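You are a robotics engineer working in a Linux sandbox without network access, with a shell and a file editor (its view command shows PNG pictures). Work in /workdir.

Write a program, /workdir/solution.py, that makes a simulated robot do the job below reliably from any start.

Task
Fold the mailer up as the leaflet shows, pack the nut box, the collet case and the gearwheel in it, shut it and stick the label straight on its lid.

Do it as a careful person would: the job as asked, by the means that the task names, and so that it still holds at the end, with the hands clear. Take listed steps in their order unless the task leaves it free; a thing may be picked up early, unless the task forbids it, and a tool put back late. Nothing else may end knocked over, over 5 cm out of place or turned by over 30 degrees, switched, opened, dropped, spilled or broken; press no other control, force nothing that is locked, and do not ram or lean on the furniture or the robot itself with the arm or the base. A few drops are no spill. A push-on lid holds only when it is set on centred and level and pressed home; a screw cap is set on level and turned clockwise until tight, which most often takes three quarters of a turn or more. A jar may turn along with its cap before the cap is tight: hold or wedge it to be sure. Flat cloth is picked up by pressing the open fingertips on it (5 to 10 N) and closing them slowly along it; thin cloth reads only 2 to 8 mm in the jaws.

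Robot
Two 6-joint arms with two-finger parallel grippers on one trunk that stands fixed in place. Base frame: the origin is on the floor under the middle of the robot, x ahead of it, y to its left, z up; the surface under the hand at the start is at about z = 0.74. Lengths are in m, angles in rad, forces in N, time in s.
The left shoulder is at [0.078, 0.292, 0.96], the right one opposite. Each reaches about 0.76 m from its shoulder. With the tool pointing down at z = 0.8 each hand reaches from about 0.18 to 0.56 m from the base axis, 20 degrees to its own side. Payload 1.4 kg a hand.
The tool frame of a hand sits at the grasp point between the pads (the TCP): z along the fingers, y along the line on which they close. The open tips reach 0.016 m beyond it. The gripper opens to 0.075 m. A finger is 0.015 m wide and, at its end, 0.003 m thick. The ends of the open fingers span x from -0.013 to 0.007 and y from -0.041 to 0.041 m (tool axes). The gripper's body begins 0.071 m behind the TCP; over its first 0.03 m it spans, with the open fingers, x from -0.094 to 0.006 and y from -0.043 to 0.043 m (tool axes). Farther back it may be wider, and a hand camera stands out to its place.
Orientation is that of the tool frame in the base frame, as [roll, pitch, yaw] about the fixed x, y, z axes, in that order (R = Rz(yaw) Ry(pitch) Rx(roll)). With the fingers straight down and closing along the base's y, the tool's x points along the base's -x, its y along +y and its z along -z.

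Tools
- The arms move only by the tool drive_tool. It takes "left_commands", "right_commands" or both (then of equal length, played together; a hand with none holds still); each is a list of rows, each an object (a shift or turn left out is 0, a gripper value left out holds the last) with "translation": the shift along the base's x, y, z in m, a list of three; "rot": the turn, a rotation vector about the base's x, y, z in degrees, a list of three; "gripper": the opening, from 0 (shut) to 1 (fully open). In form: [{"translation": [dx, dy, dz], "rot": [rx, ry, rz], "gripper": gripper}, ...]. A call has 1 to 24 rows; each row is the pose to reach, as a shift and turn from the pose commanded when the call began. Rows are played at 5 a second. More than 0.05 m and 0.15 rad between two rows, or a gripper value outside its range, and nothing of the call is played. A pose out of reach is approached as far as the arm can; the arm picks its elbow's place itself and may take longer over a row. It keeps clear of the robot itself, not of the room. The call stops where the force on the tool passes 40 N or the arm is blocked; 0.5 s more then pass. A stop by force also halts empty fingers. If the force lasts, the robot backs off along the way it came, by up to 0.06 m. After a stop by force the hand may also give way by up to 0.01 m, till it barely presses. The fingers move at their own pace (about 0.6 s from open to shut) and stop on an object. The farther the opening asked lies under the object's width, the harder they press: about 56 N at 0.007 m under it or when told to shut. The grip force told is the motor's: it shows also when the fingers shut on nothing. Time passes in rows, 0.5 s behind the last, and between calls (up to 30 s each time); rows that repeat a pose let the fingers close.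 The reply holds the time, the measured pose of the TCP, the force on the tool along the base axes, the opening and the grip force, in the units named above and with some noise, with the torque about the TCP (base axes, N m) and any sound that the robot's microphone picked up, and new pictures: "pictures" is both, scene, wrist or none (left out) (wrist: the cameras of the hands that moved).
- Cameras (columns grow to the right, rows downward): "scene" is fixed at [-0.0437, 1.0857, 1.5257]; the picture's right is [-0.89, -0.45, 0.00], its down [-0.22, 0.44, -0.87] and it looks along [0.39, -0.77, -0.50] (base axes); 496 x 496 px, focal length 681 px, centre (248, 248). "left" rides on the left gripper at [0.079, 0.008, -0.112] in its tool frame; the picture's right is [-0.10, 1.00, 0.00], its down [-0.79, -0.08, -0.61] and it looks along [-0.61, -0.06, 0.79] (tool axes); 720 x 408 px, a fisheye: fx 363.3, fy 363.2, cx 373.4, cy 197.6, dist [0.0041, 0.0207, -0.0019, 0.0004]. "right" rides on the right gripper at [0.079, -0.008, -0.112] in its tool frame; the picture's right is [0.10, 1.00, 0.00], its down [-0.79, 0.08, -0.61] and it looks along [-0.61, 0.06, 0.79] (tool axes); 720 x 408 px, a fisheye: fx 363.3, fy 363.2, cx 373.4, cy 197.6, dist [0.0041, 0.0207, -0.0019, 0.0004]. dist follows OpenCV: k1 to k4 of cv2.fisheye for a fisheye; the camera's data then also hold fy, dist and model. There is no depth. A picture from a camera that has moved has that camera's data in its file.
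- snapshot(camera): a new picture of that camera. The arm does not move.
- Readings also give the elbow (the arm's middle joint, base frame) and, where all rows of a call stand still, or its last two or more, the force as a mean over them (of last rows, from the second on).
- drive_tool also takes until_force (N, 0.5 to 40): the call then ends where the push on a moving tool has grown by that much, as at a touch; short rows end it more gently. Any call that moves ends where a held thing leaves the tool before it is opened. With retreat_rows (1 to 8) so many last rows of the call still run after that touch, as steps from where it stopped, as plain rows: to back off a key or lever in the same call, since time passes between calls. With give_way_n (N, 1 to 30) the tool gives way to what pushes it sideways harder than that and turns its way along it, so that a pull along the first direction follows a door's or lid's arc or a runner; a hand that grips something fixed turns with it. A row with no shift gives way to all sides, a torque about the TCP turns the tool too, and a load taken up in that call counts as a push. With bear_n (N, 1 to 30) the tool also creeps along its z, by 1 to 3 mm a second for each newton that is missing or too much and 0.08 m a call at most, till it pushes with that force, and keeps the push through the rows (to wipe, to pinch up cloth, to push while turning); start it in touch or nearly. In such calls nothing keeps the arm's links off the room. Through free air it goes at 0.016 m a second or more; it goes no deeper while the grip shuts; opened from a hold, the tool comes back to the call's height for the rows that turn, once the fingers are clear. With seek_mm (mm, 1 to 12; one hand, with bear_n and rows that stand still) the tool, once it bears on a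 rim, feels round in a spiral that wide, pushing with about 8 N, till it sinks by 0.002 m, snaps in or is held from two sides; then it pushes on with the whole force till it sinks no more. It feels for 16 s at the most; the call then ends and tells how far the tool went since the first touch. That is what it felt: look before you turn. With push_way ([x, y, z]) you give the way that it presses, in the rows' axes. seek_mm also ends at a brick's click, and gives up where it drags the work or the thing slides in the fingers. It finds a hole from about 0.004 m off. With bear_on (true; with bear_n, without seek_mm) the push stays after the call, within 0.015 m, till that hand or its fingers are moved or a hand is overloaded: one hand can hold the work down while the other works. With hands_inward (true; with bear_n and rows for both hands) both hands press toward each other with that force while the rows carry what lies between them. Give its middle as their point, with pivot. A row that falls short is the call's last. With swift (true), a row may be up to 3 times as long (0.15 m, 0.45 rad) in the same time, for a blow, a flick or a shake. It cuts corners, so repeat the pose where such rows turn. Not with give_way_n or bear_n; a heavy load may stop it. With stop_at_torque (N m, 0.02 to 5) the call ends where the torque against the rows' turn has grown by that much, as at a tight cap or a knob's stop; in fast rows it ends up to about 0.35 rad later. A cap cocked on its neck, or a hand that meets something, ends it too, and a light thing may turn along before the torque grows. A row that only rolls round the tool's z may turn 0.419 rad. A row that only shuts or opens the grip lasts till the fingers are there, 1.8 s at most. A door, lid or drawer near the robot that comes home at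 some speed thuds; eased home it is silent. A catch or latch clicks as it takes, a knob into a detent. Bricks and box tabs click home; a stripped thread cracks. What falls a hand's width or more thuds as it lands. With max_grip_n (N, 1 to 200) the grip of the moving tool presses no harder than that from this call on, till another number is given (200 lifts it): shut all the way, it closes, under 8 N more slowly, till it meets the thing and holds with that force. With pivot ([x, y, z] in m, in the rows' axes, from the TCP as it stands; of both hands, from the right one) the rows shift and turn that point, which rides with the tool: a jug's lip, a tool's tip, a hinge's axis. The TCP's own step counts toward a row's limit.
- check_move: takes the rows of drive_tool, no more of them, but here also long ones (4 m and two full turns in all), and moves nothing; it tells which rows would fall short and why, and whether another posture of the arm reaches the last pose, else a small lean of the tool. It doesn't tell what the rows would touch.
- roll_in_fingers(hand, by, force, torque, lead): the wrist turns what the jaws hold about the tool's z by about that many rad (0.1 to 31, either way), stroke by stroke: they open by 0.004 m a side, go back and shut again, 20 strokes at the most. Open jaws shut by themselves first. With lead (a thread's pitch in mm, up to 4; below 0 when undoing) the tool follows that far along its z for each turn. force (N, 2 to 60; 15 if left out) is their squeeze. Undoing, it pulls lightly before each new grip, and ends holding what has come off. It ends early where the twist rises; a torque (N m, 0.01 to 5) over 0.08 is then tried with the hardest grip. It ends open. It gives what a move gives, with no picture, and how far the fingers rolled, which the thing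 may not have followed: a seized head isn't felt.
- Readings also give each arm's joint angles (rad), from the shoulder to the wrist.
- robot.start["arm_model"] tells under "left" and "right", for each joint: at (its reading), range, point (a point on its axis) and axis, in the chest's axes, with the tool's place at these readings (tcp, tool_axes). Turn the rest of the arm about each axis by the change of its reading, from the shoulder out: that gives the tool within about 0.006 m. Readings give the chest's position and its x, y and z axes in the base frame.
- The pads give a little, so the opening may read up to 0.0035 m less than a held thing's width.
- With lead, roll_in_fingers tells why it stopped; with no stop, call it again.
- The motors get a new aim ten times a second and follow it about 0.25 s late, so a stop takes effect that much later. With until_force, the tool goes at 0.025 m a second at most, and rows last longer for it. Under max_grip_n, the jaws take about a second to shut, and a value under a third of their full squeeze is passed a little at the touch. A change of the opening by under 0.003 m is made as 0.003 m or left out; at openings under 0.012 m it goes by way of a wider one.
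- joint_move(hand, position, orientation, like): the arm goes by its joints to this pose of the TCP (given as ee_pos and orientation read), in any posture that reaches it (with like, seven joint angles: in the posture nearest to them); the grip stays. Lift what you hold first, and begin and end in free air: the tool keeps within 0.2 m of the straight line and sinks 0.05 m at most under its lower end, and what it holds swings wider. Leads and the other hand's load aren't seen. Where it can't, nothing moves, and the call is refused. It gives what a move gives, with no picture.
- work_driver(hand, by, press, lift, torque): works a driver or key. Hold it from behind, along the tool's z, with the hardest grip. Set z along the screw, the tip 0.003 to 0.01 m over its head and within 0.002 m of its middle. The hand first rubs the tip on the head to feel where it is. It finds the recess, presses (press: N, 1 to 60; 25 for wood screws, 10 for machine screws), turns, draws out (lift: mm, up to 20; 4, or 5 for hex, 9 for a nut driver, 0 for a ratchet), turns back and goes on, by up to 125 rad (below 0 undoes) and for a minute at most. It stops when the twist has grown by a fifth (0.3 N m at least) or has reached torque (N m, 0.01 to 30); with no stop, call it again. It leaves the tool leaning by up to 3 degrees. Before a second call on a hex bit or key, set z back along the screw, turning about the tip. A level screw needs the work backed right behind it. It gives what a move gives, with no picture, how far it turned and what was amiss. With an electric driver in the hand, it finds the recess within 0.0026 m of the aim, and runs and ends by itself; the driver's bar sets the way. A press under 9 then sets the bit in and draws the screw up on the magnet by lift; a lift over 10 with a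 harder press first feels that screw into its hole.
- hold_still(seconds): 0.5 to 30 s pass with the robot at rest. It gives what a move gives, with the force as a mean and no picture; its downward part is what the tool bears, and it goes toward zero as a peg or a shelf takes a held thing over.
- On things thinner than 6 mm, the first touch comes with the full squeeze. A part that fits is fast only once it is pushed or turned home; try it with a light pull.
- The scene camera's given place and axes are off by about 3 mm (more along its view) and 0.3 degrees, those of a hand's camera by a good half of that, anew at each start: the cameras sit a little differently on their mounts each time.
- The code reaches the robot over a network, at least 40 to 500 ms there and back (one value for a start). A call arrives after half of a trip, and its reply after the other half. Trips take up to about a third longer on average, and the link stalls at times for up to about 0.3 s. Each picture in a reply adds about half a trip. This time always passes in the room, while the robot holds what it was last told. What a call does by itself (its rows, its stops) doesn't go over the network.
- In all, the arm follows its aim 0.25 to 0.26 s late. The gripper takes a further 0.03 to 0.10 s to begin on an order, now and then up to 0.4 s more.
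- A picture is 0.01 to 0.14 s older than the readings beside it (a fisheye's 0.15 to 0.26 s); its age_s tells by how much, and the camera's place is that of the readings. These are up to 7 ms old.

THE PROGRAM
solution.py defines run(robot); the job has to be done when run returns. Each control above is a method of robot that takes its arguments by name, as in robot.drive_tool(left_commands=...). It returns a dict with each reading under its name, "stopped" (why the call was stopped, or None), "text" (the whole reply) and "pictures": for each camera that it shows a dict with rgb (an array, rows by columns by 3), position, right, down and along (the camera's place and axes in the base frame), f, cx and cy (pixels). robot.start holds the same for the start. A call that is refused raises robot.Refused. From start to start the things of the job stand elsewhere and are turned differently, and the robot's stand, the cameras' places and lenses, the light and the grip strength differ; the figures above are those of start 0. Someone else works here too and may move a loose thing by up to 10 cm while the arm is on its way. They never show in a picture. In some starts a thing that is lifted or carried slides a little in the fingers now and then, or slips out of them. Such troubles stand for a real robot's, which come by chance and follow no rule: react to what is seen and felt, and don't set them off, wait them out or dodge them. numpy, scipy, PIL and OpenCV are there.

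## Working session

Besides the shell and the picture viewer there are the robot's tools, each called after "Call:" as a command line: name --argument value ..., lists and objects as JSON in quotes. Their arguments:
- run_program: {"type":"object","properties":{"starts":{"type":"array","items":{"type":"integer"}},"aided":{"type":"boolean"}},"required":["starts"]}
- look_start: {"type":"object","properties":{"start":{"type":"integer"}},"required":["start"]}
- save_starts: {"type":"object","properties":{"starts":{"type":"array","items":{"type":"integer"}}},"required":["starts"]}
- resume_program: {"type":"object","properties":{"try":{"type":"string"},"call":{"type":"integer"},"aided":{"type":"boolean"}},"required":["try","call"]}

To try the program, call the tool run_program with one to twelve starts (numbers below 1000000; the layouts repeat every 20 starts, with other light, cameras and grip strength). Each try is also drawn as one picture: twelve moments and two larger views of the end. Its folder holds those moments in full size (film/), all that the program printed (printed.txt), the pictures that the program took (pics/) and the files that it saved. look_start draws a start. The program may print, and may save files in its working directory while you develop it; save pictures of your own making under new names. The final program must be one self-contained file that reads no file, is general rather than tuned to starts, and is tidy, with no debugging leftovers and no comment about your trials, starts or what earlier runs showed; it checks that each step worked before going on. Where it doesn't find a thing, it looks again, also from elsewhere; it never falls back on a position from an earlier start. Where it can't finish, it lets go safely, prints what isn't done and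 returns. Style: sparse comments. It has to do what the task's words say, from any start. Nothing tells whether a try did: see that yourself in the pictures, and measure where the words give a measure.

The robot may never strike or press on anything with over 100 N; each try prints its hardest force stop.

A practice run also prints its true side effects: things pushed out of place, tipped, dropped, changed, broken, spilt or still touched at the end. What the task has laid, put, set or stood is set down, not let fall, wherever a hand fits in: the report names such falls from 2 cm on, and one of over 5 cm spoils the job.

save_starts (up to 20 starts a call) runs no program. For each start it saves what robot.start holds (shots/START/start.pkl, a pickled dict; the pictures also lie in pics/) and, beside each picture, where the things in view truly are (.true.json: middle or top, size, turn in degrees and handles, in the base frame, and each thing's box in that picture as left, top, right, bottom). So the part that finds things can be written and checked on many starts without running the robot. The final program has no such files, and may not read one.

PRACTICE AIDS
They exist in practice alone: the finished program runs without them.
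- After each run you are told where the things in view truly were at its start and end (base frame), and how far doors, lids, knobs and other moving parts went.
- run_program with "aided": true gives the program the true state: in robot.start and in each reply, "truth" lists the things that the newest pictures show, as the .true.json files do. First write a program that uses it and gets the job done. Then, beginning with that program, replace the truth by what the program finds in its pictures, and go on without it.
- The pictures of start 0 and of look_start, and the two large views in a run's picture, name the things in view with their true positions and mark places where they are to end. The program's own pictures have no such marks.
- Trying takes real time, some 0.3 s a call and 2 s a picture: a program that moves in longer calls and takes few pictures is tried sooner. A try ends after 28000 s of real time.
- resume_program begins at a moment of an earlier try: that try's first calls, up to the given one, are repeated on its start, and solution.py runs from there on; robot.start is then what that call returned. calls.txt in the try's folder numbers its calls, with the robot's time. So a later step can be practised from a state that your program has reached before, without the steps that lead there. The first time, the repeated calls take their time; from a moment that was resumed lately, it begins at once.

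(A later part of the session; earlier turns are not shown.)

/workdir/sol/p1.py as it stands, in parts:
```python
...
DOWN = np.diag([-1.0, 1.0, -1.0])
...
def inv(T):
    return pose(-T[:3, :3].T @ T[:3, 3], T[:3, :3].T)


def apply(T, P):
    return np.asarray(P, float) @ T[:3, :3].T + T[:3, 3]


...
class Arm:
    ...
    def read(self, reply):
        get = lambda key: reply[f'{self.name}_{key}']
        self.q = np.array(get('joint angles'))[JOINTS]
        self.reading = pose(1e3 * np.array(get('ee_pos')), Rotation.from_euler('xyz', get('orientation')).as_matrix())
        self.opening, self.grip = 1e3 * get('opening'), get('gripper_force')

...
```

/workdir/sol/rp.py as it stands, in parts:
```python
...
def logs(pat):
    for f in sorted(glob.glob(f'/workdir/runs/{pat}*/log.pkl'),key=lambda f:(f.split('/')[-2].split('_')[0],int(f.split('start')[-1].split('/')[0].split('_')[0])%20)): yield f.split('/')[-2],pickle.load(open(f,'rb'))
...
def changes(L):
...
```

```bash
cd /workdir/sol; cat wrap.py rp.py x2.py rv.py fv.py t34.py; ls /workdir/runs | tail -15
```

```text
# ================================================================ dev wrapper
import pickle, sys, traceback, time
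NAMES={'front wall':'front','back wall':'back','lid':'lid','tuck flap':'flap'}
for _w in('left','right'): NAMES.update({f'{_w} {a}':f'{_w} {b}' for a,b in(('front ear',)*2,('back ear',)*2,('outer wall','outer'),('wall top','top'),('inner wall','inner'),('lid wing','wing'))})
class Done(BaseException): pass
LOG=dict(calls=[],sees=[],acts=[],finds=[]); D=dict(n=0,t=0,truth=None,job=None,folds={})
ARMKEYS='q reading opening grip command goal force torque contact cast in_step'.split()
def dump_job(job):
    import copy
    d={k:v for k,v in vars(job).items() if k not in('body','left','right','arms','eye','holder','start')}
    return copy.deepcopy(dict(job=d,holder=job.holder and job.holder.name,state=job.eye.state,doubt=job.eye.doubt,clicks=job.body.clicks,arms=[{k:getattr(a,k) for k in ARMKEYS} for a in job.arms]))
def load_job(job,s):
    import copy; s=copy.deepcopy(s)
    vars(job).update(s['job']); job.holder=s['holder'] and getattr(job,s['holder']); job.eye.state[:]=s['state']; job.eye.doubt=s['doubt']; job.body.clicks=s['clicks']
    for a,d in zip(job.arms,s['arms']): vars(a).update(d)
def stack():
    names=[]; f=sys._getframe(2)
    while f and f.f_code.co_name not in('achieve','run'):
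        if f.f_code.co_name not in('go','move','play','<lambda>','both','_call','_see','act','_find','<genexpr>'): names.append(f'{f.f_code.co_name}:{f.f_lineno}')
        f=f.f_back
    return names[::-1]
def tfolds(truth): return {NAMES[t['name'][7:]]:t['now'] for t in truth or [] if t['name'][7:] in NAMES and 'now' in t}
def tframe(truth,name='mailer'):
    m=[t for t in truth or [] if t['name']==name]
    return on_table(1e3*m[0]['centre'][0],1e3*m[0]['centre'][1],m[0]['yaw']+90*(name=='mailer')) if m else None
_real_call,_real_see,_real_find=Body.call,Hands.see,find_thing
def _call(body,tool,**k):
    if tool=='hold_still' and SCENE and k['seconds']>=2 and 'latch' not in ''.join(stack()): _call(body,'snapshot',camera='scene')
    if tool=='drive_tool' and any(w in ''.join(stack()[-2:]) for w in FILM): k['pictures']='scene'
    r=_real_call(body,tool,**k); D['n']+=1; D['t']=r.get('clock',D['t']); D['truth']=r.get('truth') if r.get('pictures') else None; job=D['job']
    LOG['calls'].append(dict(n=D['n'],t=D['t'],tool=tool,where=stack(),stopped=r.get('stopped'),heard=re.findall('heard.*',r['text']),truth=D['truth'],pic=bool(r.get('pictures')),frame=job.frame,moved=[h[0] for h in('left','right') if h+'_commands' in k],
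        arms={a.name[0]:dict(goal=a.goal,pose=a.pose(),contact=a.contact,force=a.force,felt=r.get(a.name+'_wrist_force'),opening=a.opening,grip=a.grip,q=a.q) for a in body.arms}))
    if D['t']>TMAX: raise Done
    return r
def _see(job,view,flat=False):
    before=dump_job(job); t=time.process_time(); ok=_real_see(job,view,flat); tf=tfolds(D['truth']); fixed=[]; folds=dict(job.folds)
    for h,v in tf.items():
        if FIX and abs(job.folds[h]-v)>FIX: job.eye.expect(h,v,2); fixed.append(h)
    job.folds=job.eye.folds
    LOG['sees'].append(dict(n=D['n'],t=D['t'],arm=view.arm.name,flat=flat,before=before,ok=ok,fit=getattr(job.eye,'fit',0),frame=job.frame,folds=folds,doubt=np.sqrt(np.diag(job.eye.doubt)),truth=D['truth'],tf=tf,TF=tframe(D['truth']),fixed=fixed,where=stack(),cpu=time.process_time()-t,state=job.eye.state.copy()))
    return ok
def _find(view,name,h,where):
    T=_real_find(view,name,h,where); LOG['finds'].append(dict(n=D['n'],arm=view.arm.name,name=name,h=h,T=T,true=tframe(D['truth'],name),where=stack(),job=dump_job(D['job']) if T is None or name=='label' else None)); return T
Body.call,Hands.see,find_thing=_call,_see,_find
def save(): pickle.dump(LOG,open('log.pkl','wb'))
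def begin(robot):
    global CP
    if CP: CP=min(CP,key=lambda c:abs(c['t']-robot.start['clock'])); print('from',CP['run'],CP['n'])
    start=CP['start'] if CP else {k:v for k,v in robot.start.items() if k not in('pictures','truth')}
    class R:
        def __getattr__(s,k): return start if k=='start' else getattr(robot,k)
    LOG['start']=start; job=D['job']=Job(R())
    if CP: load_job(job,CP['cp']); D['n']=CP['n']; D['t']=CP['t']
    return job
EXP={}
def run(robot):
    job=begin(robot); end='finished'
    if CP and CP['run'] in EXP:
        try: EXP[CP['run']](job)
        except Exception: print(traceback.format_exc()[-400:])
        LOG['end']='exp'; return save()
    try:
        for i,(what,done,action,most) in enumerate(job.steps()):
            if CP and i<CP['step']: continue
            if i>LAST: end='last'; break
            def act():
                e=dict(step=i,what=what,n=D['n'],t=D['t'],cp=dump_job(job),trouble=None); LOG['acts'].append(e); save()
                try: action()
                except (Trouble,robot.Refused) as x:
                    e['trouble']=str(x)[:150]+' @'+'.'.join(f'{f.name}:{f.lineno}' for f in traceback.extract_tb(x.__traceback__)[1:] if f.name not in('go','move','play'))+f' n{D["n"]}'
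                    if SCENE: job.body.call('snapshot',camera='scene')
                    raise
            if not job.achieve(done,act,most): end='NOT DONE '+what; break
        else: job.finish()
    except Done: end='time at '+what
    except Exception: end=traceback.format_exc()[-500:]
    LOG['end']=end; LOG['last']=dump_job(job); save()
    print(f'{end} t{D["t"]:.0f} troubles {sum(bool(a["trouble"]) for a in LOG["acts"])}')
# rp.py RUNGLOB [a|s|c N0 N1|f]: actions / sees / calls / finds
import sys,pickle,glob,os
exec(open('/workdir/sol/p1.py').read()); np.set_printoptions(suppress=True,precision=1,linewidth=200)
def sh(h): return h.replace('left ','L').replace('right ','R').replace('front ear','fe').replace('back ear','be').replace('outer','o').replace('inner','i').replace('wing','w').replace('top','t')
def logs(pat):
    for f in sorted(glob.glob(f'/workdir/runs/{pat}*/log.pkl'),key=lambda f:(f.split('/')[-2].split('_')[0],int(f.split('start')[-1].split('/')[0].split('_')[0])%20)): yield f.split('/')[-2],pickle.load(open(f,'rb'))
def short(t):
    a,b=t.rsplit(' @',1); b=b.split(' '); return a[:24]+('..'+a[-34:] if len(a)>60 else a[24:])+' @'+'.'.join(b[0].split('.')[-2:])+' '+b[-1]
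def v(x): return '('+','.join('%.0f'%a for a in x)+')'
def seeline(e):
    d='' if e['TF'] is None else v([*(e['frame']-e['TF'])[:2,3],heading(e['frame'])-heading(e['TF'])])
    return f"n{e['n']}{e['arm'][0]}{'' if e['ok'] else ' FAIL'} {e['fit']:.2f} {d} "+' '.join(f"{sh(h)} {e['folds'][h]:.0f}/{t:.0f}" for h,t in e['tf'].items() if abs(e['folds'][h]-t)>5)
def changes(L):
    cur={}; out=[]
    for i,a in enumerate(L['acts']):
        n1=L['acts'][i+1]['n'] if i+1<len(L['acts']) else 1e9; old=dict(cur); peak={}
        for c in L['calls']:
            if a['n']<c['n']<=n1 and c['truth']:
                for t in c['truth']:
                    k=NAMES.get(t['name'][7:])
                    if k and 'now' in t: cur[k]=t['now']; peak[k]=max(peak.get(k,-9),t['now'])
        out.append((a,n1,' '.join(f"{sh(k)}{x:.0f}"+(f"^{peak[k]:.0f}" if peak.get(k,-99)>x+8 else '') for k,x in cur.items() if abs(x-old.get(k,0))>4 or peak.get(k,-99)>max(x,old.get(k,0))+8)))
    return out
NAMES={'front wall':'front','back wall':'back','lid':'lid','tuck flap':'flap'}
for _w in('left','right'): NAMES.update({f'{_w} {a}':f'{_w} {b}' for a,b in(('front ear',)*2,('back ear',)*2,('outer wall','outer'),('wall top','top'),('inner wall','inner'),('lid wing','wing'))})
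if __name__=='__main__':
  mode=(sys.argv[2:] or ['a'])[0]; n0,n1=map(int,sys.argv[3:5]) if sys.argv[3:] else (0,99999)
  for name,L in logs(sys.argv[1]):
    print('==',name,L.get('end','')[-300:],'t%.0f'%L['calls'][-1]['t'])
    if mode=='a':
        print(' | '.join(f"{a['step']}@{a['n']} {ch}"+(" !!"+short(a["trouble"]) if a['trouble'] else '') for a,_,ch in changes(L) if n0<=a['step']<=n1))
    if mode in'sS':
        o=[seeline(e) for e in L['sees'] if n0<=e['n']<=n1 and (mode=='S' or not e['ok'] or any(abs(e['folds'][h]-t)>7 for h,t in e['tf'].items()))]; print(len(L['sees']),'; '.join(o))
    if mode=='f':
        print('; '.join(f"n{e['n']} {e['name'][:3]} "+('none' if e['T'] is None else 'untrue'+v(e['T'][:2,3]) if e['true'] is None else v([*(e['T']-e['true'])[:2,3],(heading(e['T'])-heading(e['true'])+90)%180-90][:2 if e['name'][0]=='g' else 3])) for e in L['finds'] if n0<=e['n']<=n1 and (e['T'] is not None or e['true'] is not None)))
    if mode=='c':
        for c in L['calls']:
            if n0<=c['n']<=n1:
                o=f"{c['n']} {c['t']:.0f} {'.'.join(c['where'][-2:])} {c['tool'][:4] if c['tool']!='drive_tool' else ''}"; R=c['frame'][:3,:3]
                for h in c['moved']:
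                    a=c['arms'][h]; g=apply(a['goal'],a['contact']); o+=f" {h}{v(apply(inv(c['frame']),g))} lag{v((g-apply(a['pose'],a['contact']))@R)} z{apply(a['pose'],a['contact'])[2]-740:.1f} f{v(a['force']@R)} o{a['opening']:.0f}"
                tf={NAMES[t['name'][7:]]:t['now'] for t in c['truth'] or [] if t['name'][7:] in NAMES and 'now' in t}
                m=[t for t in c['truth'] or [] if t['name']=='mailer']
                if m: o+=' M'+v([1e3*m[0]['centre'][0]-c['frame'][0,3],1e3*m[0]['centre'][1]-c['frame'][1,3],m[0]['yaw']+90-heading(c['frame']),m[0].get('tilt',0)])
                print(o,' '.join(f'{sh(k)}{x:.0f}' for k,x in tf.items() if abs(x)>3 and abs(x-90)>2.5),c['stopped'] or '',*c['heard'])
def film(job,tag,arm):
    r=job.body.call('snapshot',camera='scene'); f=tfolds(r['truth']); n=arm.name; c=[c for c in LOG['calls'] if c['arms'][n[0]]['felt'] is not None][-1]['arms'][n[0]]
    T=inv(job.frame)@arm.pose()
    print(tag,'o%.0f t%.0f i%.0f'%tuple(f.get(n+k,-1) for k in(' outer',' top',' inner')),'op%.1f g%.0f'%(arm.opening,arm.grip),'F%.0f'%c['felt'][2],'z%.0f tip%.0f'%(apply(T,RAIL)[2],apply(T,[4,0,16])[2]),'k%d'%job.body.clicks)
def lat(self):
    arm=self.left; name=arm.name; s=arm.side; F=lambda tag:film(self,tag,arm)
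    outer, inner = self.folds[name + ' outer'], self.folds[name + ' inner'] + self.folds[name + ' top']
    self.roll_over(arm, outer, inner); F('rolled'); clicks=self.body.clicks
    G = lambda z, y=82, p=42: self.place(arm, [-24, s * y, z], pitched(0, p), RAIL)
    self.go(arm, self.place(arm, [4, s * 76, 40], pitched(0, 38), [4, 0, 16]), ZERO, 30, hold=1, max_grip_n=200)
    self.go(arm, G(79, 80), hold=1, step=6)
    self.go(arm, opening=21, hold=3)
    self.go(arm, G(71), -4 * UP, step=1, hold=1)
    self.go(arm, G(70), (2, 0, -14), hold=4); F('14')
    self.go(arm, opening=10.5, hold=6); F('shut')
    for f in (22,27,31,35):
        self.go(arm, G(70), (f / 5, 0, -f), hold=4); F(f)
        self.go(arm, G(70,p=46), hold=2, turn=1); F('up')
        self.go(arm, G(70,p=42), hold=2, turn=1); F('down')
        if self.body.clicks>clicks: break
    self.go(arm, opening=14, hold=4); F('14')
    self.go(arm, G(76), ZERO, hold=3); F('up')
    self.go(arm, opening=30, hold=3); F('open')
EXP['105_start0']=lat
# rv.py RUN:N ... : replays looks and draws them
import sys,json,pickle,glob,time
exec(''.join(open(f'/workdir/sol/p{i}.py').read() for i in(1,2,3,4))); exec(open('/workdir/sol/wrap.py').read().split('_real_call,')[0])
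_t=open('/workdir/sol/tv.py').read(); exec(_t[_t.index('def drawview'):_t.index('NAMES=')]); np.set_printoptions(suppress=True,precision=1,linewidth=200)
import rp
CACHE={}
def log(run):
    if run not in CACHE: CACHE.clear(); CACHE[run]=pickle.load(open(f'/workdir/runs/{run}/log.pkl','rb'))
    return CACHE[run]
def num(run,n):
    a=sorted({int(f.split('/')[-1].split('_')[0]) for f in glob.glob(f'/workdir/runs/{run}/pics/*.png')}); b=[c['n'] for c in log(run)['calls'] if c.get('pic',c['truth'] is not None)]
    return a[1:][b.index(n)] if len(a)-1>=len(b) else a[b.index(n)]
def picture(run,n,cam):
    n=num(run,n)
    f=f'/workdir/runs/{run}/pics/{n:03d}_{cam}'; p=json.load(open(f+'.json')); p['rgb']=cv2.imread(f+'.png')[...,::-1].copy(); return p
def restore(run,state):
    class R: start=log(run)['start']
    j=Job(R); load_job(j,state); return j
def replay(run,e):
    j=restore(run,e['before']); v=View(getattr(j,e['arm']),picture(run,e['n'],e['arm'])); ok=j.see(v,e['flat'])
    return j,v,dict(e,ok=ok,fit=j.eye.fit,frame=j.frame,folds=j.folds)
if __name__=='__main__':
    ims=[]
    for a in sys.argv[1:]:
        run,n=a.split(':'); n=int(n); run=run if 'start' in run else run.replace('_','_start'); e=[e for e in log(run)['sees'] if e['n']==n]
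        if e:
            j,v,r=replay(run,e[0]); print(run,rp.seeline(r),' '.join(f'{rp.sh(h)}{x:.0f}' for h,x in e[0]['tf'].items() if abs(x)>3)); ims.append(drawedges(j.eye,v,drawview(j.eye,v,a)))
        else:
            f=sorted(glob.glob(f'/workdir/runs/{run}/pics/{num(run,n):03d}_*.png'))[0]; im=cv2.imread(f)
            if im.shape[0]==496: im=cv2.resize(im[130:400,60:496] if len(sys.argv)<8 else im[150:360,100:470],(720,408),interpolation=cv2.INTER_CUBIC)
            cv2.putText(im,a,(4,16),0,0.55,(0,255,255),1); ims.append(im)
    if len(ims)>4: ims=[cv2.resize(i,None,fx=.7,fy=.7,interpolation=cv2.INTER_AREA) for i in ims]
    sheet(ims,2 if len(ims)<5 else 3)
# fv.py RUN:N:name ... replays a find
from rv import *
ims=[]
for a in sys.argv[1:]:
    run,n,nm=a.split(':'); n=int(n); run=run if 'start' in run else run.replace('_','_start'); e=[e for e in log(run)['finds'] if e['n']==n and e['name'].startswith(nm)][0]
    j=restore(run,e['job']); p=picture(run,n,e['arm']); vw=View(getattr(j,e['arm']),p); like=colour_of(vw,e['name'])*vw.free; im=p['rgb'][...,::-1].copy()
    T=find_thing(vw,e['name'],e['h'],lambda p:True); print(a,None if T is None or e['true'] is None else rp.v([*(T-e['true'])[:2,3],heading(T)-heading(e['true'])]))
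    for c,m in(((0,255,255),like>0),((255,0,255),vw.free<.5)): cv2.drawContours(im,cv2.findContours(np.uint8(m),cv2.RETR_LIST,cv2.CHAIN_APPROX_NONE)[0],-1,c,1)
    for c,U in(((0,255,0),T),((255,255,255),e['true'])):
        if U is not None: U=U.copy(); U[2,3]=e['h']; cv2.polylines(im,[np.int32(cv2.convexHull(np.float32(vw.project(apply(U,SHAPES[e['name']])))))],True,c,1)
    ims.append(im)
if len(ims)>4: ims=[cv2.resize(i,None,fx=.7,fy=.7,interpolation=cv2.INTER_AREA) for i in ims]
sheet(ims,2 if len(ims)<5 else 3)
import sys; from rp import *
from scipy.spatial.transform import Rotation as Ro
for name,L in logs(sys.argv[1]):
    for c in L['calls']:
        if int(sys.argv[2])<=c['n']<=int(sys.argv[3]) and c['tool']=='drive_tool':
            h=sys.argv[4]; a=c['arms'][h]; T=inv(c['frame'])@a['pose']; e=Ro.from_matrix(T[:3,:3]@DOWN.T).as_euler('xyz',degrees=True)
            o=c['arms']['l' if h=='r' else 'r']; U=inv(c['frame'])@o['pose']
            print(c['n'],'rail',v(apply(T,[4,0,-65])),'tip',v(apply(T,[4,0,16])),'rpy',v(e),'felt',v(a['felt']),'f',v(a['force']),'o%.1f g%.1f'%(a['opening'],a['grip']),'| other',v(apply(U,o['contact'])),v(o['felt']),*c['heard'])
106_start0
107_start9
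108_start0
109_start0
109_start1
109_start10
109_start12
109_start13
109_start16
109_start17
109_start18
109_start2
109_start5
109_start6
109_start7
```

```bash
cd /workdir/sol; python3 - <<'E'
import re
s=open('rp.py').read()
s=s.replace("glob.glob(f'/workdir/runs/{pat}*/log.pkl')","glob.glob(f'/workdir/runs/{pat.replace(\"_\",\"_start\") if \"start\" not in pat else pat}{\"\" if \"_\" in pat else \"_*\"}/log.pkl')")
open('rp.py','w').write(s)
E
python3 --version; python3 rp.py 109 a 3 6 | cut -c1-900
```

```text
Python 3.13.15
== 109_start0 NOT DONE folding the right side t1402
3@74 Rw13^32 | 3@112 back39^78 Rw1 | 3@139 back144 Rw15 Lbe-8 | 4@160 back64^84 Rbe123 | 5@193 Rfe80^136 Rbe72 | 6@204 back85 | 6@214 Rt15 Ri32 | 6@231 Rt24 Ri154 back74 | 6@251 Ro52 Rt12 Ri92 | 6@265 Rfe90 Ro90 Rbe90 | 6@279 Rfe80^90 Ro52^90 Rt32^60 Ri83^118 back67 Rbe72^90 !!stopped in row 7 (right ..; the commanded pose is now the me @fold_side:1651.latch:1691 n301 | 6@320 Rfe80^108 Ro53^93 Ri85^94 back73 Rbe101^168 !!the inner wall does not go down @fold_side:1650.roll_over:1675 n344 | 6@357 front87 back85 | 6@388 Rfe85 Ro53^81 Rt14 Ri93^105 Rbe101^160 !!the inner wall does not go down @fold_side:1650.roll_over:1675 n394 | 6@407 Ro53^82 Rt20 Ri93^107 Rbe101^148 !!the inner wall does not go down @fold_side:1650.roll_over:1675 n417 | 6@430 Ro53^82 Ri93^106 Rbe101^152 !!the inner wall does not go down @fold_side:1650.roll_over:1675 n452 | 6@465 Ro53^77 Ri93^106 Rbe101^141 !!the inner wa
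== 109_start1 NOT DONE shutting the lid t2225
3@117 Rw12^30 | 3@155 back41^82 Rw0 | 3@182 back142 Rw16 | 4@201 back72 Rbe142 | 5@234 front81 Rfe80^135 Rbe84 | 6@245 back84 | 6@263 Rt15 Ri32 | 6@283 Rt24 Ri154 | 6@302 Ro50 Rt12 Ri93 | 6@316 Rfe89 Ro90 Rbe89 | 6@331 front88 back87 Rw9
== 109_start2 NOT DONE packing the gearwheel t1950
3@138 Rw11^29 | 3@174 back41^82 Rw0 | 3@202 back141 Rbe-10 Rw16 | 4@221 back75 Rbe142 | 5@267 Rbe84 front82 Rfe133 | 6@278 back83 Rfe78 | 6@296 Rt14 Ri34 | 6@316 Ri154 | 6@336 Ro50 Rt6 Ri92 | 6@350 Rbe89 Ro89 Rfe89 | 6@364 back87 front88 Rw9
== 109_start5 NOT DONE folding the flap t2062
3@100 Rw14^34 | 3@137 back38^76 Rw3 | 3@164 back143 Rw16 Lbe-7 | 4@186 Rbe127 back63 | 5@220 Rfe81^138 front79 Rbe75 | 6@232 front85 back85 | 6@251 Ri30 Rt15 | 6@267 Ri154 Rbe80 | 6@288 Ri92 Rt6 Ro59 back79 | 6@302 Rfe90 Ro90 Rbe90 | 6@316 front88 back88 Rw10
== 109_start6 NOT DONE raising the front wall t524

== 109_start7 NOT DONE folding the right side t1518
3@116 Rw9^26 | 3@154 back38^77 Rw1 | 3@181 Rbe-8 back141 Rw16 | 4@200 Rbe121 back62 | 5@234 front83 Rfe79^135 Rbe71 | 6@245 back83 | 6@258 Rt14 Ri34 | 6@274 Ri154 Rbe80 | 6@295 Ro55 Rt7 Ri92 back76 | 6@309 Rfe89 Ro88 Rbe89 back71 | 6@323 Rfe79 Ro52 Rt33 Ri82 Rbe71 back65 !!the tab does not click home @fold_side:1651.latch:1705 n361 | 6@376  | 6@392 back82 Rw24 | 6@402 front88 Rfe84 Rbe79 Rw17 !!the tab does not click home @fold_side:1651.latch:1705 n436 | 6@451 Ro52^82 Rt25 Ri92^102 Rbe85^148 Rw24 !!the inner wall does not go down @fold_side:1650.roll_over:1675 n461 | 6@474 Ro52^76 Rbe85^142 !!the inner wall does not go down @fold_side:1650.roll_over:1675 n483 | 6@496  !!the inner wall does not go down @fold_side:1650.roll_over:1675 n516 | 6@529 Ro52^85 Ri93^110 Rbe85^112 Rw38^68 lid-7 !!the inner wall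 does not go down @fold_side:1650.roll_over:1675 n540 | 6@553 Rfe90 Ro90 Rt58 Ri122 Rbe
== 109_start10 NOT DONE folding the flap t2011
3@120 Rw13^31 | 3@158 back37^76 lid1^10 Rw2 | 3@185 back142 Rw16 | 4@205 back62 Rbe118 | 5@239 front80 Rbe69 Rfe78^133 | 6@250 back84 | 6@263 Rt15 Ri32 | 6@279 Rbe79 Ri155 | 6@300 back75 Ro52 Rt5 Ri92 | 6@314 back70 Ro90 Rbe90 Rfe90 | 6@329 back65 Ro52^73 Rbe69^81 Rfe79 Rt33 Ri82 !!the tab does not click home @fold_side:1651.latch:1705 n366 | 6@381 back82 | 6@398 front86 Ro52^75 Rbe81^144 Rfe85^149 Rt27 Ri90^101 !!the inner wall does not go down @fold_side:1650.roll_over:1675 n403 | 6@416 back88 Rw10
== 109_start12 time at shutting the lid t2503
3@131 Rw13^32 | 3@168 back37^76 Rw-0 lid1^10 | 3@195 back143 Rbe-13 Rw15 Lbe-6 | 4@216 back63 Rbe124 | 5@250 front87^104 Rfe20^38 Ro-8 Rt6 Rbe73 | 5@262 front81 Rfe78^133 Ro0 Rt1 | 6@273 back85 | 6@286 Rt20 Ri40 | 6@302 Rt26 back74 Ri154 | 6@320 Ro51 Ri92 | 6@334 Rfe89 Ro89 Rt12 Rbe89 | 6@348 Rfe79^90 Ro52^90 Rt31^59 back68 Rbe73^90 Ri84^119 !!stopped in row 1 (right ..anded pose is now the measured one @fold_side:1651.latch:1691 n369 | 6@386 front87 | 6@415 Rfe82^105 Ro52^92 back73 Rbe96^159 Ri87^97 !!the inner wall does not go down @fold_side:1650.roll_over:1675 n422 | 6@435 back85 | 6@449 front88 Rw8
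== 109_start13 NOT DONE shutting the lid t2200
3@100  !!stopped in row 6 (left h..anded pose is now the measured one @raise_back:1504.press:1070 n122 | 3@135  !!stopped in row 6 (left h..anded pose is now the measured one @raise_back:1504.press:1070 n140 | 3@153  !!stopped in row 6 (left h..anded pose is now the measured one @raise_back:1504.press:1070 n158 | 3@171 Rw12^30 | 3@190 back41^82 Rw-1 | 3@218 back142 Rbe-11 Lbe-5 Rw15 | 4@237 back74^82 Rbe141 | 5@271 front82 Rfe135 Rbe83 | 6@282 Rfe80 back84 | 6@300 Rt15 Ri32 | 6@320 Rt22 Ri154 | 6@339 Ro51 Rt11 Ri92 | 6@353 Rfe90 Ro90 Rbe90 | 6@368 front88 back88 Rw8
== 109_start16 NOT DONE folding the right side t1501
3@98 Rw16^37 | 3@136 back37^77 Rw-2 lid1^9 | 3@163 back143 Rw13 Lbe-7 | 4@184 Rbe142 back73^84 | 5@217 Rfe81^137 front83 Rbe84 | 6@228 back85 | 6@242 Rt15 Ri34 | 6@258 Rt24 Ri154 | 6@278 Ro52 Rt12 Ri92 | 6@292 Rfe90 Ro90 Rbe90 | 6@307 Rfe81 Ro52 Rt34 Ri82 Rbe84 !!the tab does not click home @fold_side:1651.latch:1705 n341 | 6@356 Rfe90^152 front87 Ro52^79 Rt21 Ri93^104 !!the inner wall does not go down @fold_side:1650.roll_over:1675 n366 | 6@379 Ro52^81 Ri93^104 Rbe86^145 !!the inner wall does not go down @fold_side:1650.roll_over:1675 n389 | 6@402 Rt35 Ri82 Rw8 !!the tab does not click home @fold_side:1651.latch:1705 n451 | 6@464 Ro52^73 Rt20 Ri93^103 Rbe86^142 !!the inner wall does not go down @fold_side:1650.roll_over:1675 n473 | 6@486 Ro52^81 Ri93^104 Rbe90^151 !!the inner wall does not go down @fold_side:1650.roll_over:1675 n496 | 6@509 Ro52^82 Ri93^106 Rbe90^146 !!the inner wall do
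== 109_start17 NOT DONE clearing the bench for the blank t314

== 109_start18 NOT DONE folding the right side t1688
3@174 Rw11^29 | 3@211 back42^82 Rw-0 | 3@238 Rbe-15 back144 Rw15 Lbe-9 | 4@258 Rbe118 back64^76 | 5@291 Rbe69 Rfe81^138 front81 | 6@302 back86 | 6@320 Rt14 Ri35 | 6@340 Rbe78 Ri155 | 6@360 Ro51 back76 Rt5 Ri92 | 6@374 Ro90 Rbe90 back71 Rfe90 | 6@389 Ro52^90 Rbe70^90 Rt32^61 Rfe81^90 Ri82^117 !!stopped in row 1 (right ..; the commanded pose is now the me @fold_side:1651.latch:1691 n414 | 6@431 Ro53^92 Rbe100^167 back74 Rfe82^115 front85 Ri85^95 !!the inner wall does not go down @fold_side:1650.roll_over:1675 n455 | 6@468 back86 | 6@495 Ro53^79 Rt19 Rfe84^140 Ri93^106 !!the inner wall does not go down @fold_side:1650.roll_over:1675 n501 | 6@514 Ro53^81 Rbe100^164 Ri93^106 !!the inner wall does not go down @fold_side:1650.roll_over:1675 n524 | 6@537 Ro53^78 Rbe100^142 Ri93^106 !!the inner wall does not go down @fold_side:1650.roll_over:1675 n559 | 6@572 Ro53^81 Rbe100^137 Ri93^108 !!the inn
```

```bash
cd /workdir/sol; cat > t37.py <<'E'
import sys; from rp import *
from scipy.spatial.transform import Rotation as Ro
for name,L in logs(sys.argv[1]):
    for a,n1,ch in changes(L):
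        C=[c for c in L['calls'] if a['n']<c['n']<=n1 and c['where'] and c['where'][-1].startswith('latch') and c['tool']=='drive_tool']
        if not C: continue
        h='r' if a['step']==6 else 'l'; out=[]
        for c in C[3:]:
            A=c['arms'][h]; T=inv(c['frame'])@A['pose']; e=Ro.from_matrix(T[:3,:3]@DOWN.T).as_euler('xyz',degrees=True); r=apply(T,[4,0,-65]); t=apply(T,[4,0,16])
            out.append((c,'%.0f/%.0f z%.1f o%.1f g%.0f'%(-A['force'][2],A['felt'][2],r[2],A['opening'],A['grip'])+(' CLICK' if c['heard'] else '')+(' '+c['stopped'][:45] if c['stopped'] else ''),'ry%.0f ty%.0f tx%.0f tz%.0f roll%.0f yaw%.0f'%(r[1],t[1],t[0],t[2],e[0],e[2])))
        k=[i for i,o in enumerate(out) if 'CLICK' in o[1]]
        sel=out[1:2]+(out[max(k[0]-1,2):k[0]+1] if k else [max(out,key=lambda o:o[0]['arms'][h]['felt'][2] if o[0]['n']<C[0]['n']+16 else 0)])
        print(name[4:],h,a['n'],' | '.join(o[1] for o in sel),'|',sel[-1][2])
E
python3 t37.py 109
```

```text
start0 r 279 13/20 z74.5 o18.8 g6 | 30/35 z68.1 o10.9 g1 | ry-80 ty-80 tx27 tz7 roll-1 yaw1
start1 r 331 13/19 z73.4 o16.7 g0 | 26/26 z70.1 o9.9 g0 | 26/24 z69.3 o9.8 g0 CLICK | ry-83 ty-83 tx28 tz9 roll-1 yaw0
start1 l 473 13/-1 z76.6 o16.9 g4 stopped in row 2 (left hand): the held thing  | 22/22 z68.6 o10.4 g0 | 22/21 z66.3 o10.4 g0 CLICK | ry83 ty84 tx30 tz6 roll1 yaw-0
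start2 r 364 13/19 z73.0 o16.9 g0 | 30/28 z67.9 o9.9 g0 | 30/28 z67.8 o9.9 g0 CLICK | ry-81 ty-81 tx23 tz4 roll-0 yaw0
start2 l 514 13/14 z70.7 o16.9 g2 | 26/26 z62.8 o10.8 g0 | ry84 ty85 tx34 tz2 roll0 yaw0
start2 l 552 13/1 z72.6 o10.6 g1 stopped in row 4 (left hand): the held thing  | 13/12 z66.3 o10.4 g0 | 22/21 z62.5 o10.1 g0 CLICK | ry78 ty77 tx29 tz2 roll-1 yaw1
start5 r 316 13/17 z73.2 o17.5 g6 | 27/29 z65.9 o12.0 g1 | 27/28 z65.2 o12.0 g0 CLICK | ry-84 ty-85 tx29 tz5 roll-1 yaw1
start5 l 532 13/16 z74.5 o17.3 g1 | 13/14 z73.5 o10.1 g1 | 22/22 z70.5 o9.9 g0 CLICK | ry84 ty85 tx31 tz10 roll1 yaw0
start7 r 323 13/0 z75.4 o17.9 g4 stopped in row 4 (right hand): the held thing | 30/28 z64.4 o10.6 g1 | ry-80 ty-79 tx29 tz4 roll0 yaw0
start7 r 402 13/-1 z73.7 o10.6 g0 stopped in row 3 (right hand): the held thing | 33/30 z61.6 o10.6 g1 | ry-82 ty-82 tx23 tz-0 roll-0 yaw1
start7 r 553 13/18 z82.8 o13.7 g19 | 33/30 z73.1 o12.5 g14 | ry-80 ty-84 tx42 tz16 roll-3 yaw-1
start10 r 329 13/20 z73.2 o17.0 g3 | 33/33 z63.7 o10.5 g1 | ry-83 ty-83 tx20 tz1 roll-1 yaw1
start10 r 416 13/14 z72.0 o10.9 g4 | 26/1 z75.4 o10.5 g0 stopped in row 9 (right hand): the held thing | 26/26 z66.8 o10.5 g0 CLICK | ry-77 ty-76 tx26 tz6 roll1 yaw-0
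start10 l 572 13/0 z75.9 o17.7 g3 stopped in row 3 (left hand): the held thing  | 22/22 z69.8 o10.5 g0 | 22/22 z67.7 o10.5 g0 CLICK | ry85 ty86 tx30 tz8 roll1 yaw0
start12 r 348 13/13 z72.8 o15.1 g25 | 33/37 z63.7 o10.3 g1 | ry-84 ty-85 tx24 tz2 roll-2 yaw2
start12 r 449 13/13 z71.7 o10.3 g0 | 22/20 z68.9 o10.0 g0 CLICK | ry-82 ty-83 tx29 tz9 roll-0 yaw-0
start12 l 578 13/14 z73.8 o18.1 g3 | 33/30 z64.4 o10.8 g1 | ry86 ty88 tx30 tz4 roll2 yaw-1
start12 l 631 13/14 z72.1 o10.5 g1 | 22/21 z69.4 o10.3 g0 CLICK | ry80 ty80 tx30 tz9 roll-1 yaw1
start13 r 368 13/18 z73.7 o17.2 g0 | 26/26 z70.4 o9.9 g0 | 26/24 z69.2 o10.0 g0 CLICK | ry-82 ty-83 tx29 tz9 roll-1 yaw0
start13 l 510 13/15 z72.7 o17.2 g1 | 22/23 z70.1 o10.0 g0 | 22/23 z67.3 o10.0 g0 CLICK | ry83 ty84 tx29 tz7 roll1 yaw-0
start16 r 307 13/18 z73.9 o16.8 g1 | 33/32 z67.5 o10.9 g1 | ry-84 ty-85 tx25 tz6 roll-1 yaw1
start16 r 402 13/15 z72.3 o9.1 g5 | 33/31 z66.7 o10.9 g2 | ry-85 ty-86 tx28 tz6 roll-2 yaw1
start18 r 389 13/0 z75.7 o17.5 g4 stopped in row 4 (right hand): the held thing | 30/34 z69.3 o10.8 g1 | ry-81 ty-81 tx28 tz6 roll-0 yaw1
```

```bash
cd /workdir/sol; python3 rp.py 109_0 c 183 193; python3 rp.py 109_16 c 207 217; python3 rp.py 109 a 7 9 | cut -c1-520 | grep -v '^$'
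```

```text
== 109_start0 NOT DONE folding the right side t1402
183 464 fold_ear:1601.travel:975  r(73,-145,57) lag(-2,1,-2) z58.7 f(0,0,0) o0  
184 466 fold_ear:1602  r(75,-119,12) lag(-1,0,-4) z15.6 f(0,0,0) o0  
185 471 fold_ear:1604  r(25,-51,26) lag(4,0,3) z23.8 f(1,1,-0) o0  
186 472 fold_ear:1604  r(25,-51,26) lag(4,0,3) z23.6 f(1,1,-0) o0  
187 472 fold_ear:1605.wait:314 snap M(1,-2,0,0) Rbe123 Lfe-13 back54 Rfe-13 Lbe-8 
188 480 fold_ear:1605.wait:314 hold  
189 482 fold_ear:1606  r(22,-108,17) lag(0,-1,-0) z17.3 f(0,0,0) o0  
190 483 fold_ear:1607  r(5,-143,78) lag(1,-1,2) z76.1 f(0,0,0) o0  
191 489 look:1013.travel:975  r(-50,-130,172) lag(-31,-9,57) z114.6 f(0,0,0) o0  
192 493 look:1013.travel:975  r(-50,-130,172) lag(0,1,2) z169.4 f(0,0,0) o0  
193 493 look:1014.snap:985 snap M(1,-2,0,0) Lfe-13 Lbe-8 back64 Rfe-13 
== 109_start16 NOT DONE folding the right side t1501
207 519 fold_ear:1601.travel:975  r(74,-145,57) lag(-1,1,-2) z59.2 f(0,0,0) o0  
208 521 fold_ear:1602  r(75,-119,12) lag(-2,0,-4) z15.6 f(0,0,0) o0  
209 526 fold_ear:1604  r(25,-51,26) lag(-4,0,-3) z29.6 f(1,1,-0) o0  
210 527 fold_ear:1604  r(25,-51,26) lag(-4,-0,-3) z29.3 f(1,1,-0) o0  
211 527 fold_ear:1605.wait:314 snap M(7,-4,-1,0) Rbe142 Lfe-13 back73 Lbe-7 front87 Rfe-13 Rw13 
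212 535 fold_ear:1605.wait:314 hold  
213 537 fold_ear:1606  r(22,-108,17) lag(0,-2,-1) z18.5 f(0,0,0) o0  
214 538 fold_ear:1607  r(5,-143,78) lag(-0,-0,2) z75.5 f(0,0,0) o0  
215 544 look:1013.travel:975  r(-50,-130,172) lag(-31,-8,58) z113.4 f(0,0,0) o0  
216 548 look:1013.travel:975  r(-50,-130,172) lag(1,1,2) z169.8 f(0,0,0) o0  
217 548 look:1014.snap:985 snap M(7,-4,-1,0) Lfe-13 Lbe-7 front87 back73 Rfe-13 
== 109_start0 NOT DONE folding the right side t1402
== 109_start1 NOT DONE shutting the lid t2225
7@356 Lbe87^146 Rt91 Rw3 | 8@392 Lfe84^142 | 9@405 Lt16 Li30 | 9@424 Lt22 Li154 | 9@445 Lo65 Lt10 Li92 | 9@459 Lo90 | 9@473 Lt90
== 109_start2 NOT DONE packing the gearwheel t1950
7@391 Rt89 Lbe52^112 | 7@426 Lbe88^149 | 8@437 Lfe83^141 | 9@448 Li35 Lt15 | 9@462 Li92^154 Lt24 | 9@484 Lt12 Lo33 | 9@498 Lfe90 Lo90 | 9@514 Li83^119 Lt34^59 Lo51^90 !!stopped in row 5 (left h..anded pose is now the measured one @fold_side:1651.latch:1690 n534 | 9@552 Li96 Lt84
== 109_start5 NOT DONE folding the flap t2062
7@351 Rt91 Rw4 Lbe86^145 | 8@387 Lfe85^144 | 9@398 Li32 Lt15 | 9@415 Li59^102 Lt6 | 9@441 Li47 | 9@455  | 9@470  | 9@487 Li92^154 Lt21 | 9@504 Lt10 Lo58 | 9@518 Lo89 | 9@532 Lt90
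== 109_start6 NOT DONE raising the front wall t524
== 109_start7 NOT DONE folding the right side t1518
== 109_start10 NOT DONE folding the flap t2011
7@458 Ro90 Rbe90 Rfe90 Rt92 Lbe83^140 Rw2 | 8@494 Lfe86^145 | 9@506 Li29 Lt16 | 9@523 Li92^154 Lt22 | 9@544 Lo58 Lt10 | 9@558 Lo88 Lbe89 | 9@572 Lt90
== 109_start12 time at shutting the lid t2503
7@470 Rfe90 Ro90 Rt91 Rbe90 Lbe84^141 | 8@504 Lfe85^143 | 9@515 Li20^41 Lt19 | 9@532 Li92^154 Lt25 | 9@550 Lo58 Lt12 | 9@564 Lo90 Lbe90 | 9@578 Li82 Lo51^77 Lt36 Lbe85 !!the tab does not click home @fold_side:1651.latch:1705 n614 | 9@631 Li90 Lt89
== 109_start13 NOT DONE shutting the lid t2200
7@393 Rt91 Lbe85^143 Rw2 | 8@429 Lfe82^139 | 9@442 Lt15 Li28 | 9@461 Li155 | 9@482 Lfe86 Lo56 Lt1 Li92 | 9@496 Lo88 Lbe89 | 9@510 Lt90
== 109_start16 NOT DONE folding the right side t1501
== 109_start17 NOT DONE clearing the bench for the blank t314
== 109_start18 NOT DONE folding the right side t1688
```

```bash
cd /workdir/sol; python3 rp.py 109_16 c 292 306 | cut -c1-220; python3 rp.py 109_16 c 355 368 | cut -c1-220;  python3 rp.py 109_16 S 285 400
```

```text
== 109_start16 NOT DONE folding the right side t1501
292 729 look:1014.snap:985 snap M(6,-5,-1,0) Lfe-12 Lbe-7 front83 back85 Rw13 
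293 735 swing:1133.travel:975  r(-28,-167,60) lag(7,3,-99) z158.5 f(0,0,0) o0  
294 738 swing:1133.travel:975  r(-28,-167,60) lag(-1,0,-2) z61.9 f(0,0,0) o0  
295 740 fold_side:1645.swing:1134  r(-28,-161,30) lag(-0,1,-2) z31.3 f(0,0,0) o0  
296 742 fold_side:1645.swing:1138  r(-28,-153,25) lag(-1,-1,-5) z29.8 f(0,4,0) o0  
297 744 swing:1142.follow:1093  r(-28,-146,36) lag(-1,2,-2) z37.9 f(0,4,1) o0  
298 745 swing:1142.follow:1093  r(-28,-130,55) lag(-3,-2,-3) z58.1 f(0,3,0) o0  
299 747 swing:1142.follow:1093  r(-28,-108,68) lag(-3,-2,-2) z69.7 f(-0,2,1) o0  
300 749 swing:1142.follow:1093  r(-28,-83,48) lag(-3,2,0) z48.4 f(-0,2,0) o0  
301 750 swing:1142.follow:1093  r(-28,-82,48) lag(-3,3,0) z48.4 f(-0,2,-0) o0  
302 750 swing:1144.wait:314 snap M(6,-5,-1,0) Rt11 Lfe-12 Lbe-7 front82 
303 756 swing:1144.wait:314 hold  
304 759 fold_side:1645.swing:1146  r(-28,-156,99) lag(1,1,1) z98.1 f(0,0,0) o0  
305 764 look:1013.travel:975  r(-50,-130,172) lag(-6,2,16) z155.3 f(0,0,0) o0  
306 766 look:1013.travel:975  r(-50,-130,172) lag(0,1,1) z170.5 f(0,0,0) o0  
== 109_start16 NOT DONE folding the right side t1501
355 879 look:1013.travel:975  l(-20,170,173) lag(-1,-1,-2) z174.6 f(0,0,0) o0  
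356 879 look:1014.snap:985 snap M(6,-1,-1,0) Lfe-12 Lbe-7 front81 back83 
357 884 press:1065.travel:975  l(-8,67,53) lag(-1,-1,-2) z55.0 f(0,0,0) o0  
358 886 hold_for:1571.press:1066  l(-8,55,16) lag(0,-1,-3) z18.4 f(0,0,0) o0  
359 887 hold_for:1571.press:1069  l(-8,55,9) lag(5,-5,0) z8.5 f(0,0,-4) o0  
360 889 hold_for:1571.press:1070  l(-8,55,9) lag(9,-7,5) z3.2 f(0,0,-20) o0  
361 894 roll_over:1667.travel:975  r(-17,-105,121) lag(-8,46,-13) z133.3 f(0,0,0) o72  
362 898 roll_over:1667.travel:975  r(-17,-105,121) lag(0,1,-0) z120.8 f(0,0,0) o72  
363 899 fold_side:1650.roll_over:1668  r(1,-88,79) lag(1,0,-0) z79.1 f(0,0,0) o72  
364 902 fold_side:1650.roll_over:1673  r(8,-76,69) lag(-0,-1,-3) z72.0 f(0,0,-0) o49  
365 904 fold_side:1650.roll_over:1673  r(8,-43,57) lag(-2,10,-12) z68.9 f(-0,1,-0) o43  
366 906 fold_side:1650.roll_over:1673  r(8,-46,49) lag(-2,8,-19) z67.9 f(-0,1,-1) o43  
367 906  snap M(7,-3,-1,0) Ri104 Rt10 Ro79 Lfe-12 Rbe87 Rfe152 Rw13 Lbe-7 
368 908 start_afresh:1229.back_off:1054  l(-8,55,9) lag(-2,0,-2) z10.4 f(0,0,0) o0  
== 109_start16 NOT DONE folding the right side t1501
51 n292r 0.88 (-6,5,1) ; n307r 0.87 (-7,5,1) Ri 98/92; n353r 0.86 (-6,1,1) Rt 29/34 Ri 91/82; n356l 0.88 (-7,3,1) ; n376r 0.83 (-6,3,1) Rfe 78/90; n379l 0.79 (-7,4,1) ; n399r 0.82 (-8,3,1) Rfe 79/90
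```

```bash
cd /workdir/sol; python3 rp.py 109 a 10 17 | cut -c1-700 | grep -v '^$' | grep -v '^== 109_start\(0\|6\|7\|16\|17\|18\) '; python3 rp.py 109_5 a 13 13 | head -3
```

```text
== 109_start1 NOT DONE shutting the lid t2225
10@496 Rw9 | 11@534  | 12@552  | 13@569 flap35^63 | 13@598 flap93^157 | 14@638 Lw99^168 | 15@664 Rw97^164 | 16@693 lid47^79 !!the lid does not go down @shut_lid:1815.press_lid:1823 n713 | 16@724 lid48^79 flap80 !!the lid does not go down @shut_lid:1815.press_lid:1823 n739 | 16@750 lid36^63 flap98 | 16@772 lid48 flap83 !!the mailer cannot be brought to its place @shut_lid:1783.bring_to:1412 n833
== 109_start2 NOT DONE packing the gearwheel t1950
10@630 Lo90 !!the gearwheel is no longer there @pack:1720.pick:1348 n656 | 10@665  !!the gearwheel is no longer there @pack:1720.pick:1348 n671 | 10@680  !!the gearwheel is no longer there @pack:1720.pick:1348 n686 | 10@695  !!the gearwheel is no longer there @pack:1720.pick:1348 n701 | 10@710  !!the gearwheel is no longer there @pack:1720.pick:1348 n716 | 10@725  !!the gearwheel is no longer there @pack:1720.pick:1348 n731
== 109_start5 NOT DONE folding the flap t2062
10@555 Rw10 | 11@590  | 12@607  | 12@622  | 13@637 Lw10 flap34^62 | 13@666 Lw13^26 flap35^62 | 13@702 Lw13^26 flap35^62 | 13@738 Lw13^23 flap35^62
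== 109_start10 NOT DONE folding the flap t2011
10@595 Rw10 | 11@632  | 12@650  | 13@668 flap34^63 Lw6 | 13@698 flap36^64 | 13@740 flap36^63 Lw10^19 | 13@780 flap36^63
== 109_start12 time at shutting the lid t2503
10@658 Lo90 | 11@692  | 12@710  | 13@727 Lw4 flap33^61 | 13@755 flap93^157 | 14@795 Lw99^168 | 15@820 Rw95^162 | 16@849 lid70^92 flap104 | 16@878 lid65^78 | 16@902 lid64^75 | 16@951 lid75
== 109_start13 NOT DONE shutting the lid t2200
10@532 Rw8 | 11@557  | 12@574  | 13@592 flap35^64 | 13@621 flap88^151 | 14@659 Lw98^166 | 15@687 Rw96^163 | 16@718 lid46^79 flap88^99 !!the lid does not go down @shut_lid:1815.press_lid:1823 n738 | 16@749 lid64^79 flap80 | 16@770 lid38^64 flap93 | 16@793 lid38^64
== 109_start5 NOT DONE folding the flap t2062
13@637 Lw10 flap34^62 | 13@666 Lw13^26 flap35^62 | 13@702 Lw13^26 flap35^62 | 13@738 Lw13^23 flap35^62
```

```bash
cd /workdir/sol; python3 rp.py 109_5 c 643 665 | cut -c1-200; python3 rp.py 109_1 c 612 628 | cut -c1-200
```

```text
== 109_start5 NOT DONE folding the flap t2062
643 1731 fold_in:1151.travel:975  r(88,0,242) lag(34,131,2) z239.6 f(0,0,0) o0  
644 1735 fold_in:1151.travel:975  r(88,0,242) lag(-0,1,-1) z242.8 f(0,0,0) o0  
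645 1736 fold_flap:1757.fold_in:1152  r(88,0,202) lag(-1,0,4) z198.2 f(0,0,0) o0  
646 1738 fold_in:1153.follow:1093  r(56,-0,206) lag(1,-0,3) z203.4 f(-2,0,-0) o0  
647 1740 fold_in:1153.follow:1093  r(28,0,201) lag(-12,-3,-3) z204.7 f(-1,0,-1) o0  
648 1741 fold_in:1153.follow:1093  r(28,0,201) lag(-5,-4,-1) z202.3 f(-2,0,-2) o0  
649 1742 fold_in:1153.follow:1093  r(10,0,183) lag(-15,-5,-11) z193.7 f(-1,-0,-4) o0  
650 1743 fold_in:1153.follow:1093  r(10,0,183) lag(-14,-5,-9) z192.4 f(-1,0,-5) o0  
651 1745 fold_in:1153.follow:1093  r(10,0,183) lag(-14,-5,-9) z192.3 f(-1,0,-5) o0  
652 1746 fold_in:1153.follow:1093  r(6,0,157) lag(-26,-4,-21) z178.0 f(1,-0,-5) o0  
653 1747 fold_in:1153.follow:1093  r(6,0,157) lag(-26,-4,-20) z177.8 f(1,-0,-5) o0  
654 1748 fold_in:1153.follow:1093  r(6,0,157) lag(-26,-4,-20) z177.8 f(1,-0,-5) o0  
655 1750 fold_in:1153.follow:1093  r(18,0,135) lag(-29,-5,-32) z167.2 f(4,-0,-4) o0  
656 1752 fold_in:1153.follow:1093  r(29,-0,125) lag(-30,-6,-38) z163.5 f(5,-0,-2) o0  
657 1752 fold_in:1154.wait:314 snap M(-20,12,-13,0) Lw12 flap62 Rw10 
658 1758 fold_in:1154.wait:314 hold  
659 1760 fold_flap:1757.fold_in:1155  r(12,0,191) lag(-2,1,-1) z191.8 f(0,0,0) o0  
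660 1761 fold_flap:1757.fold_in:1156  r(-68,-30,191) lag(-10,-3,-8) z198.5 f(0,0,0) o0  
661 1763 fold_flap:1758.release:1040  l(50,98,129) lag(3,1,-1) z130.2 f(0,0,0) o2  
662 1764 fold_flap:1758.release:1042  l(50,98,129) lag(2,-0,-0) z129.0 f(0,0,0) o32  
663 1766 fold_flap:1758.release:1043  l(50,132,193) lag(0,2,3) z189.7 f(0,0,0) o32  
664 1771 look:1013.travel:975  r(-20,-170,173) lag(-1,0,0) z172.7 f(0,0,0) o0  
665 1772 look:1013.travel:975  r(-20,-170,173) lag(-1,0,0) z172.7 f(0,0,0) o0  
== 109_start1 NOT DONE shutting the lid t2225
612 1637 look:1014.snap:985 snap M(3,6,0,0) Rw9 flap35 Lw4 
613 1642 fold_flap:1743.travel:975  l(50,144,167) lag(26,-23,-5) z172.0 f(0,0,0) o50  
614 1644 fold_flap:1743.travel:975  l(50,144,167) lag(1,-0,-2) z169.6 f(0,0,0) o50  
615 1646 fold_flap:1744  l(50,98,129) lag(0,-0,-1) z130.2 f(0,0,0) o50  
616 1651 fold_flap:1745.pinch:1074  l(50,98,129) lag(-0,0,-0) z129.3 f(0,0,0) o2  
617 1653 fold_flap:1746  l(50,98,129) lag(0,-1,1) z127.9 f(0,0,-5) o2  
618 1658 fold_in:1151.travel:975  r(48,0,252) lag(2,1,-1) z252.8 f(0,0,0) o0  
619 1659 fold_in:1151.travel:975  r(48,0,252) lag(1,1,-1) z252.7 f(0,0,0) o0  
620 1661 fold_flap:1757.fold_in:1152  r(48,0,212) lag(-1,-0,-2) z213.8 f(0,0,0) o0  
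621 1662 fold_in:1153.follow:1093  r(26,-0,200) lag(-1,1,1) z199.0 f(-1,0,-1) o0  
622 1664 fold_in:1153.follow:1093  r(10,0,180) lag(-10,-2,-6) z186.6 f(-0,0,-2) o0  
623 1665 fold_in:1153.follow:1093  r(10,0,180) lag(-6,-1,-3) z183.1 f(-1,0,-3) o0  
624 1666 fold_in:1153.follow:1093  r(8,-0,154) lag(-8,0,-4) z158.5 f(1,-0,-3) o0  
625 1668 fold_in:1153.follow:1093  r(21,-0,132) lag(-9,1,-8) z140.2 f(3,-0,-2) o0  
626 1669 fold_in:1153.follow:1093  r(30,0,125) lag(-8,1,-7) z132.4 f(3,0,-1) o0  
627 1669 fold_in:1154.wait:314 snap M(7,6,0,1) flap157 Rw9 
628 1675 fold_in:1154.wait:314 hold  
```

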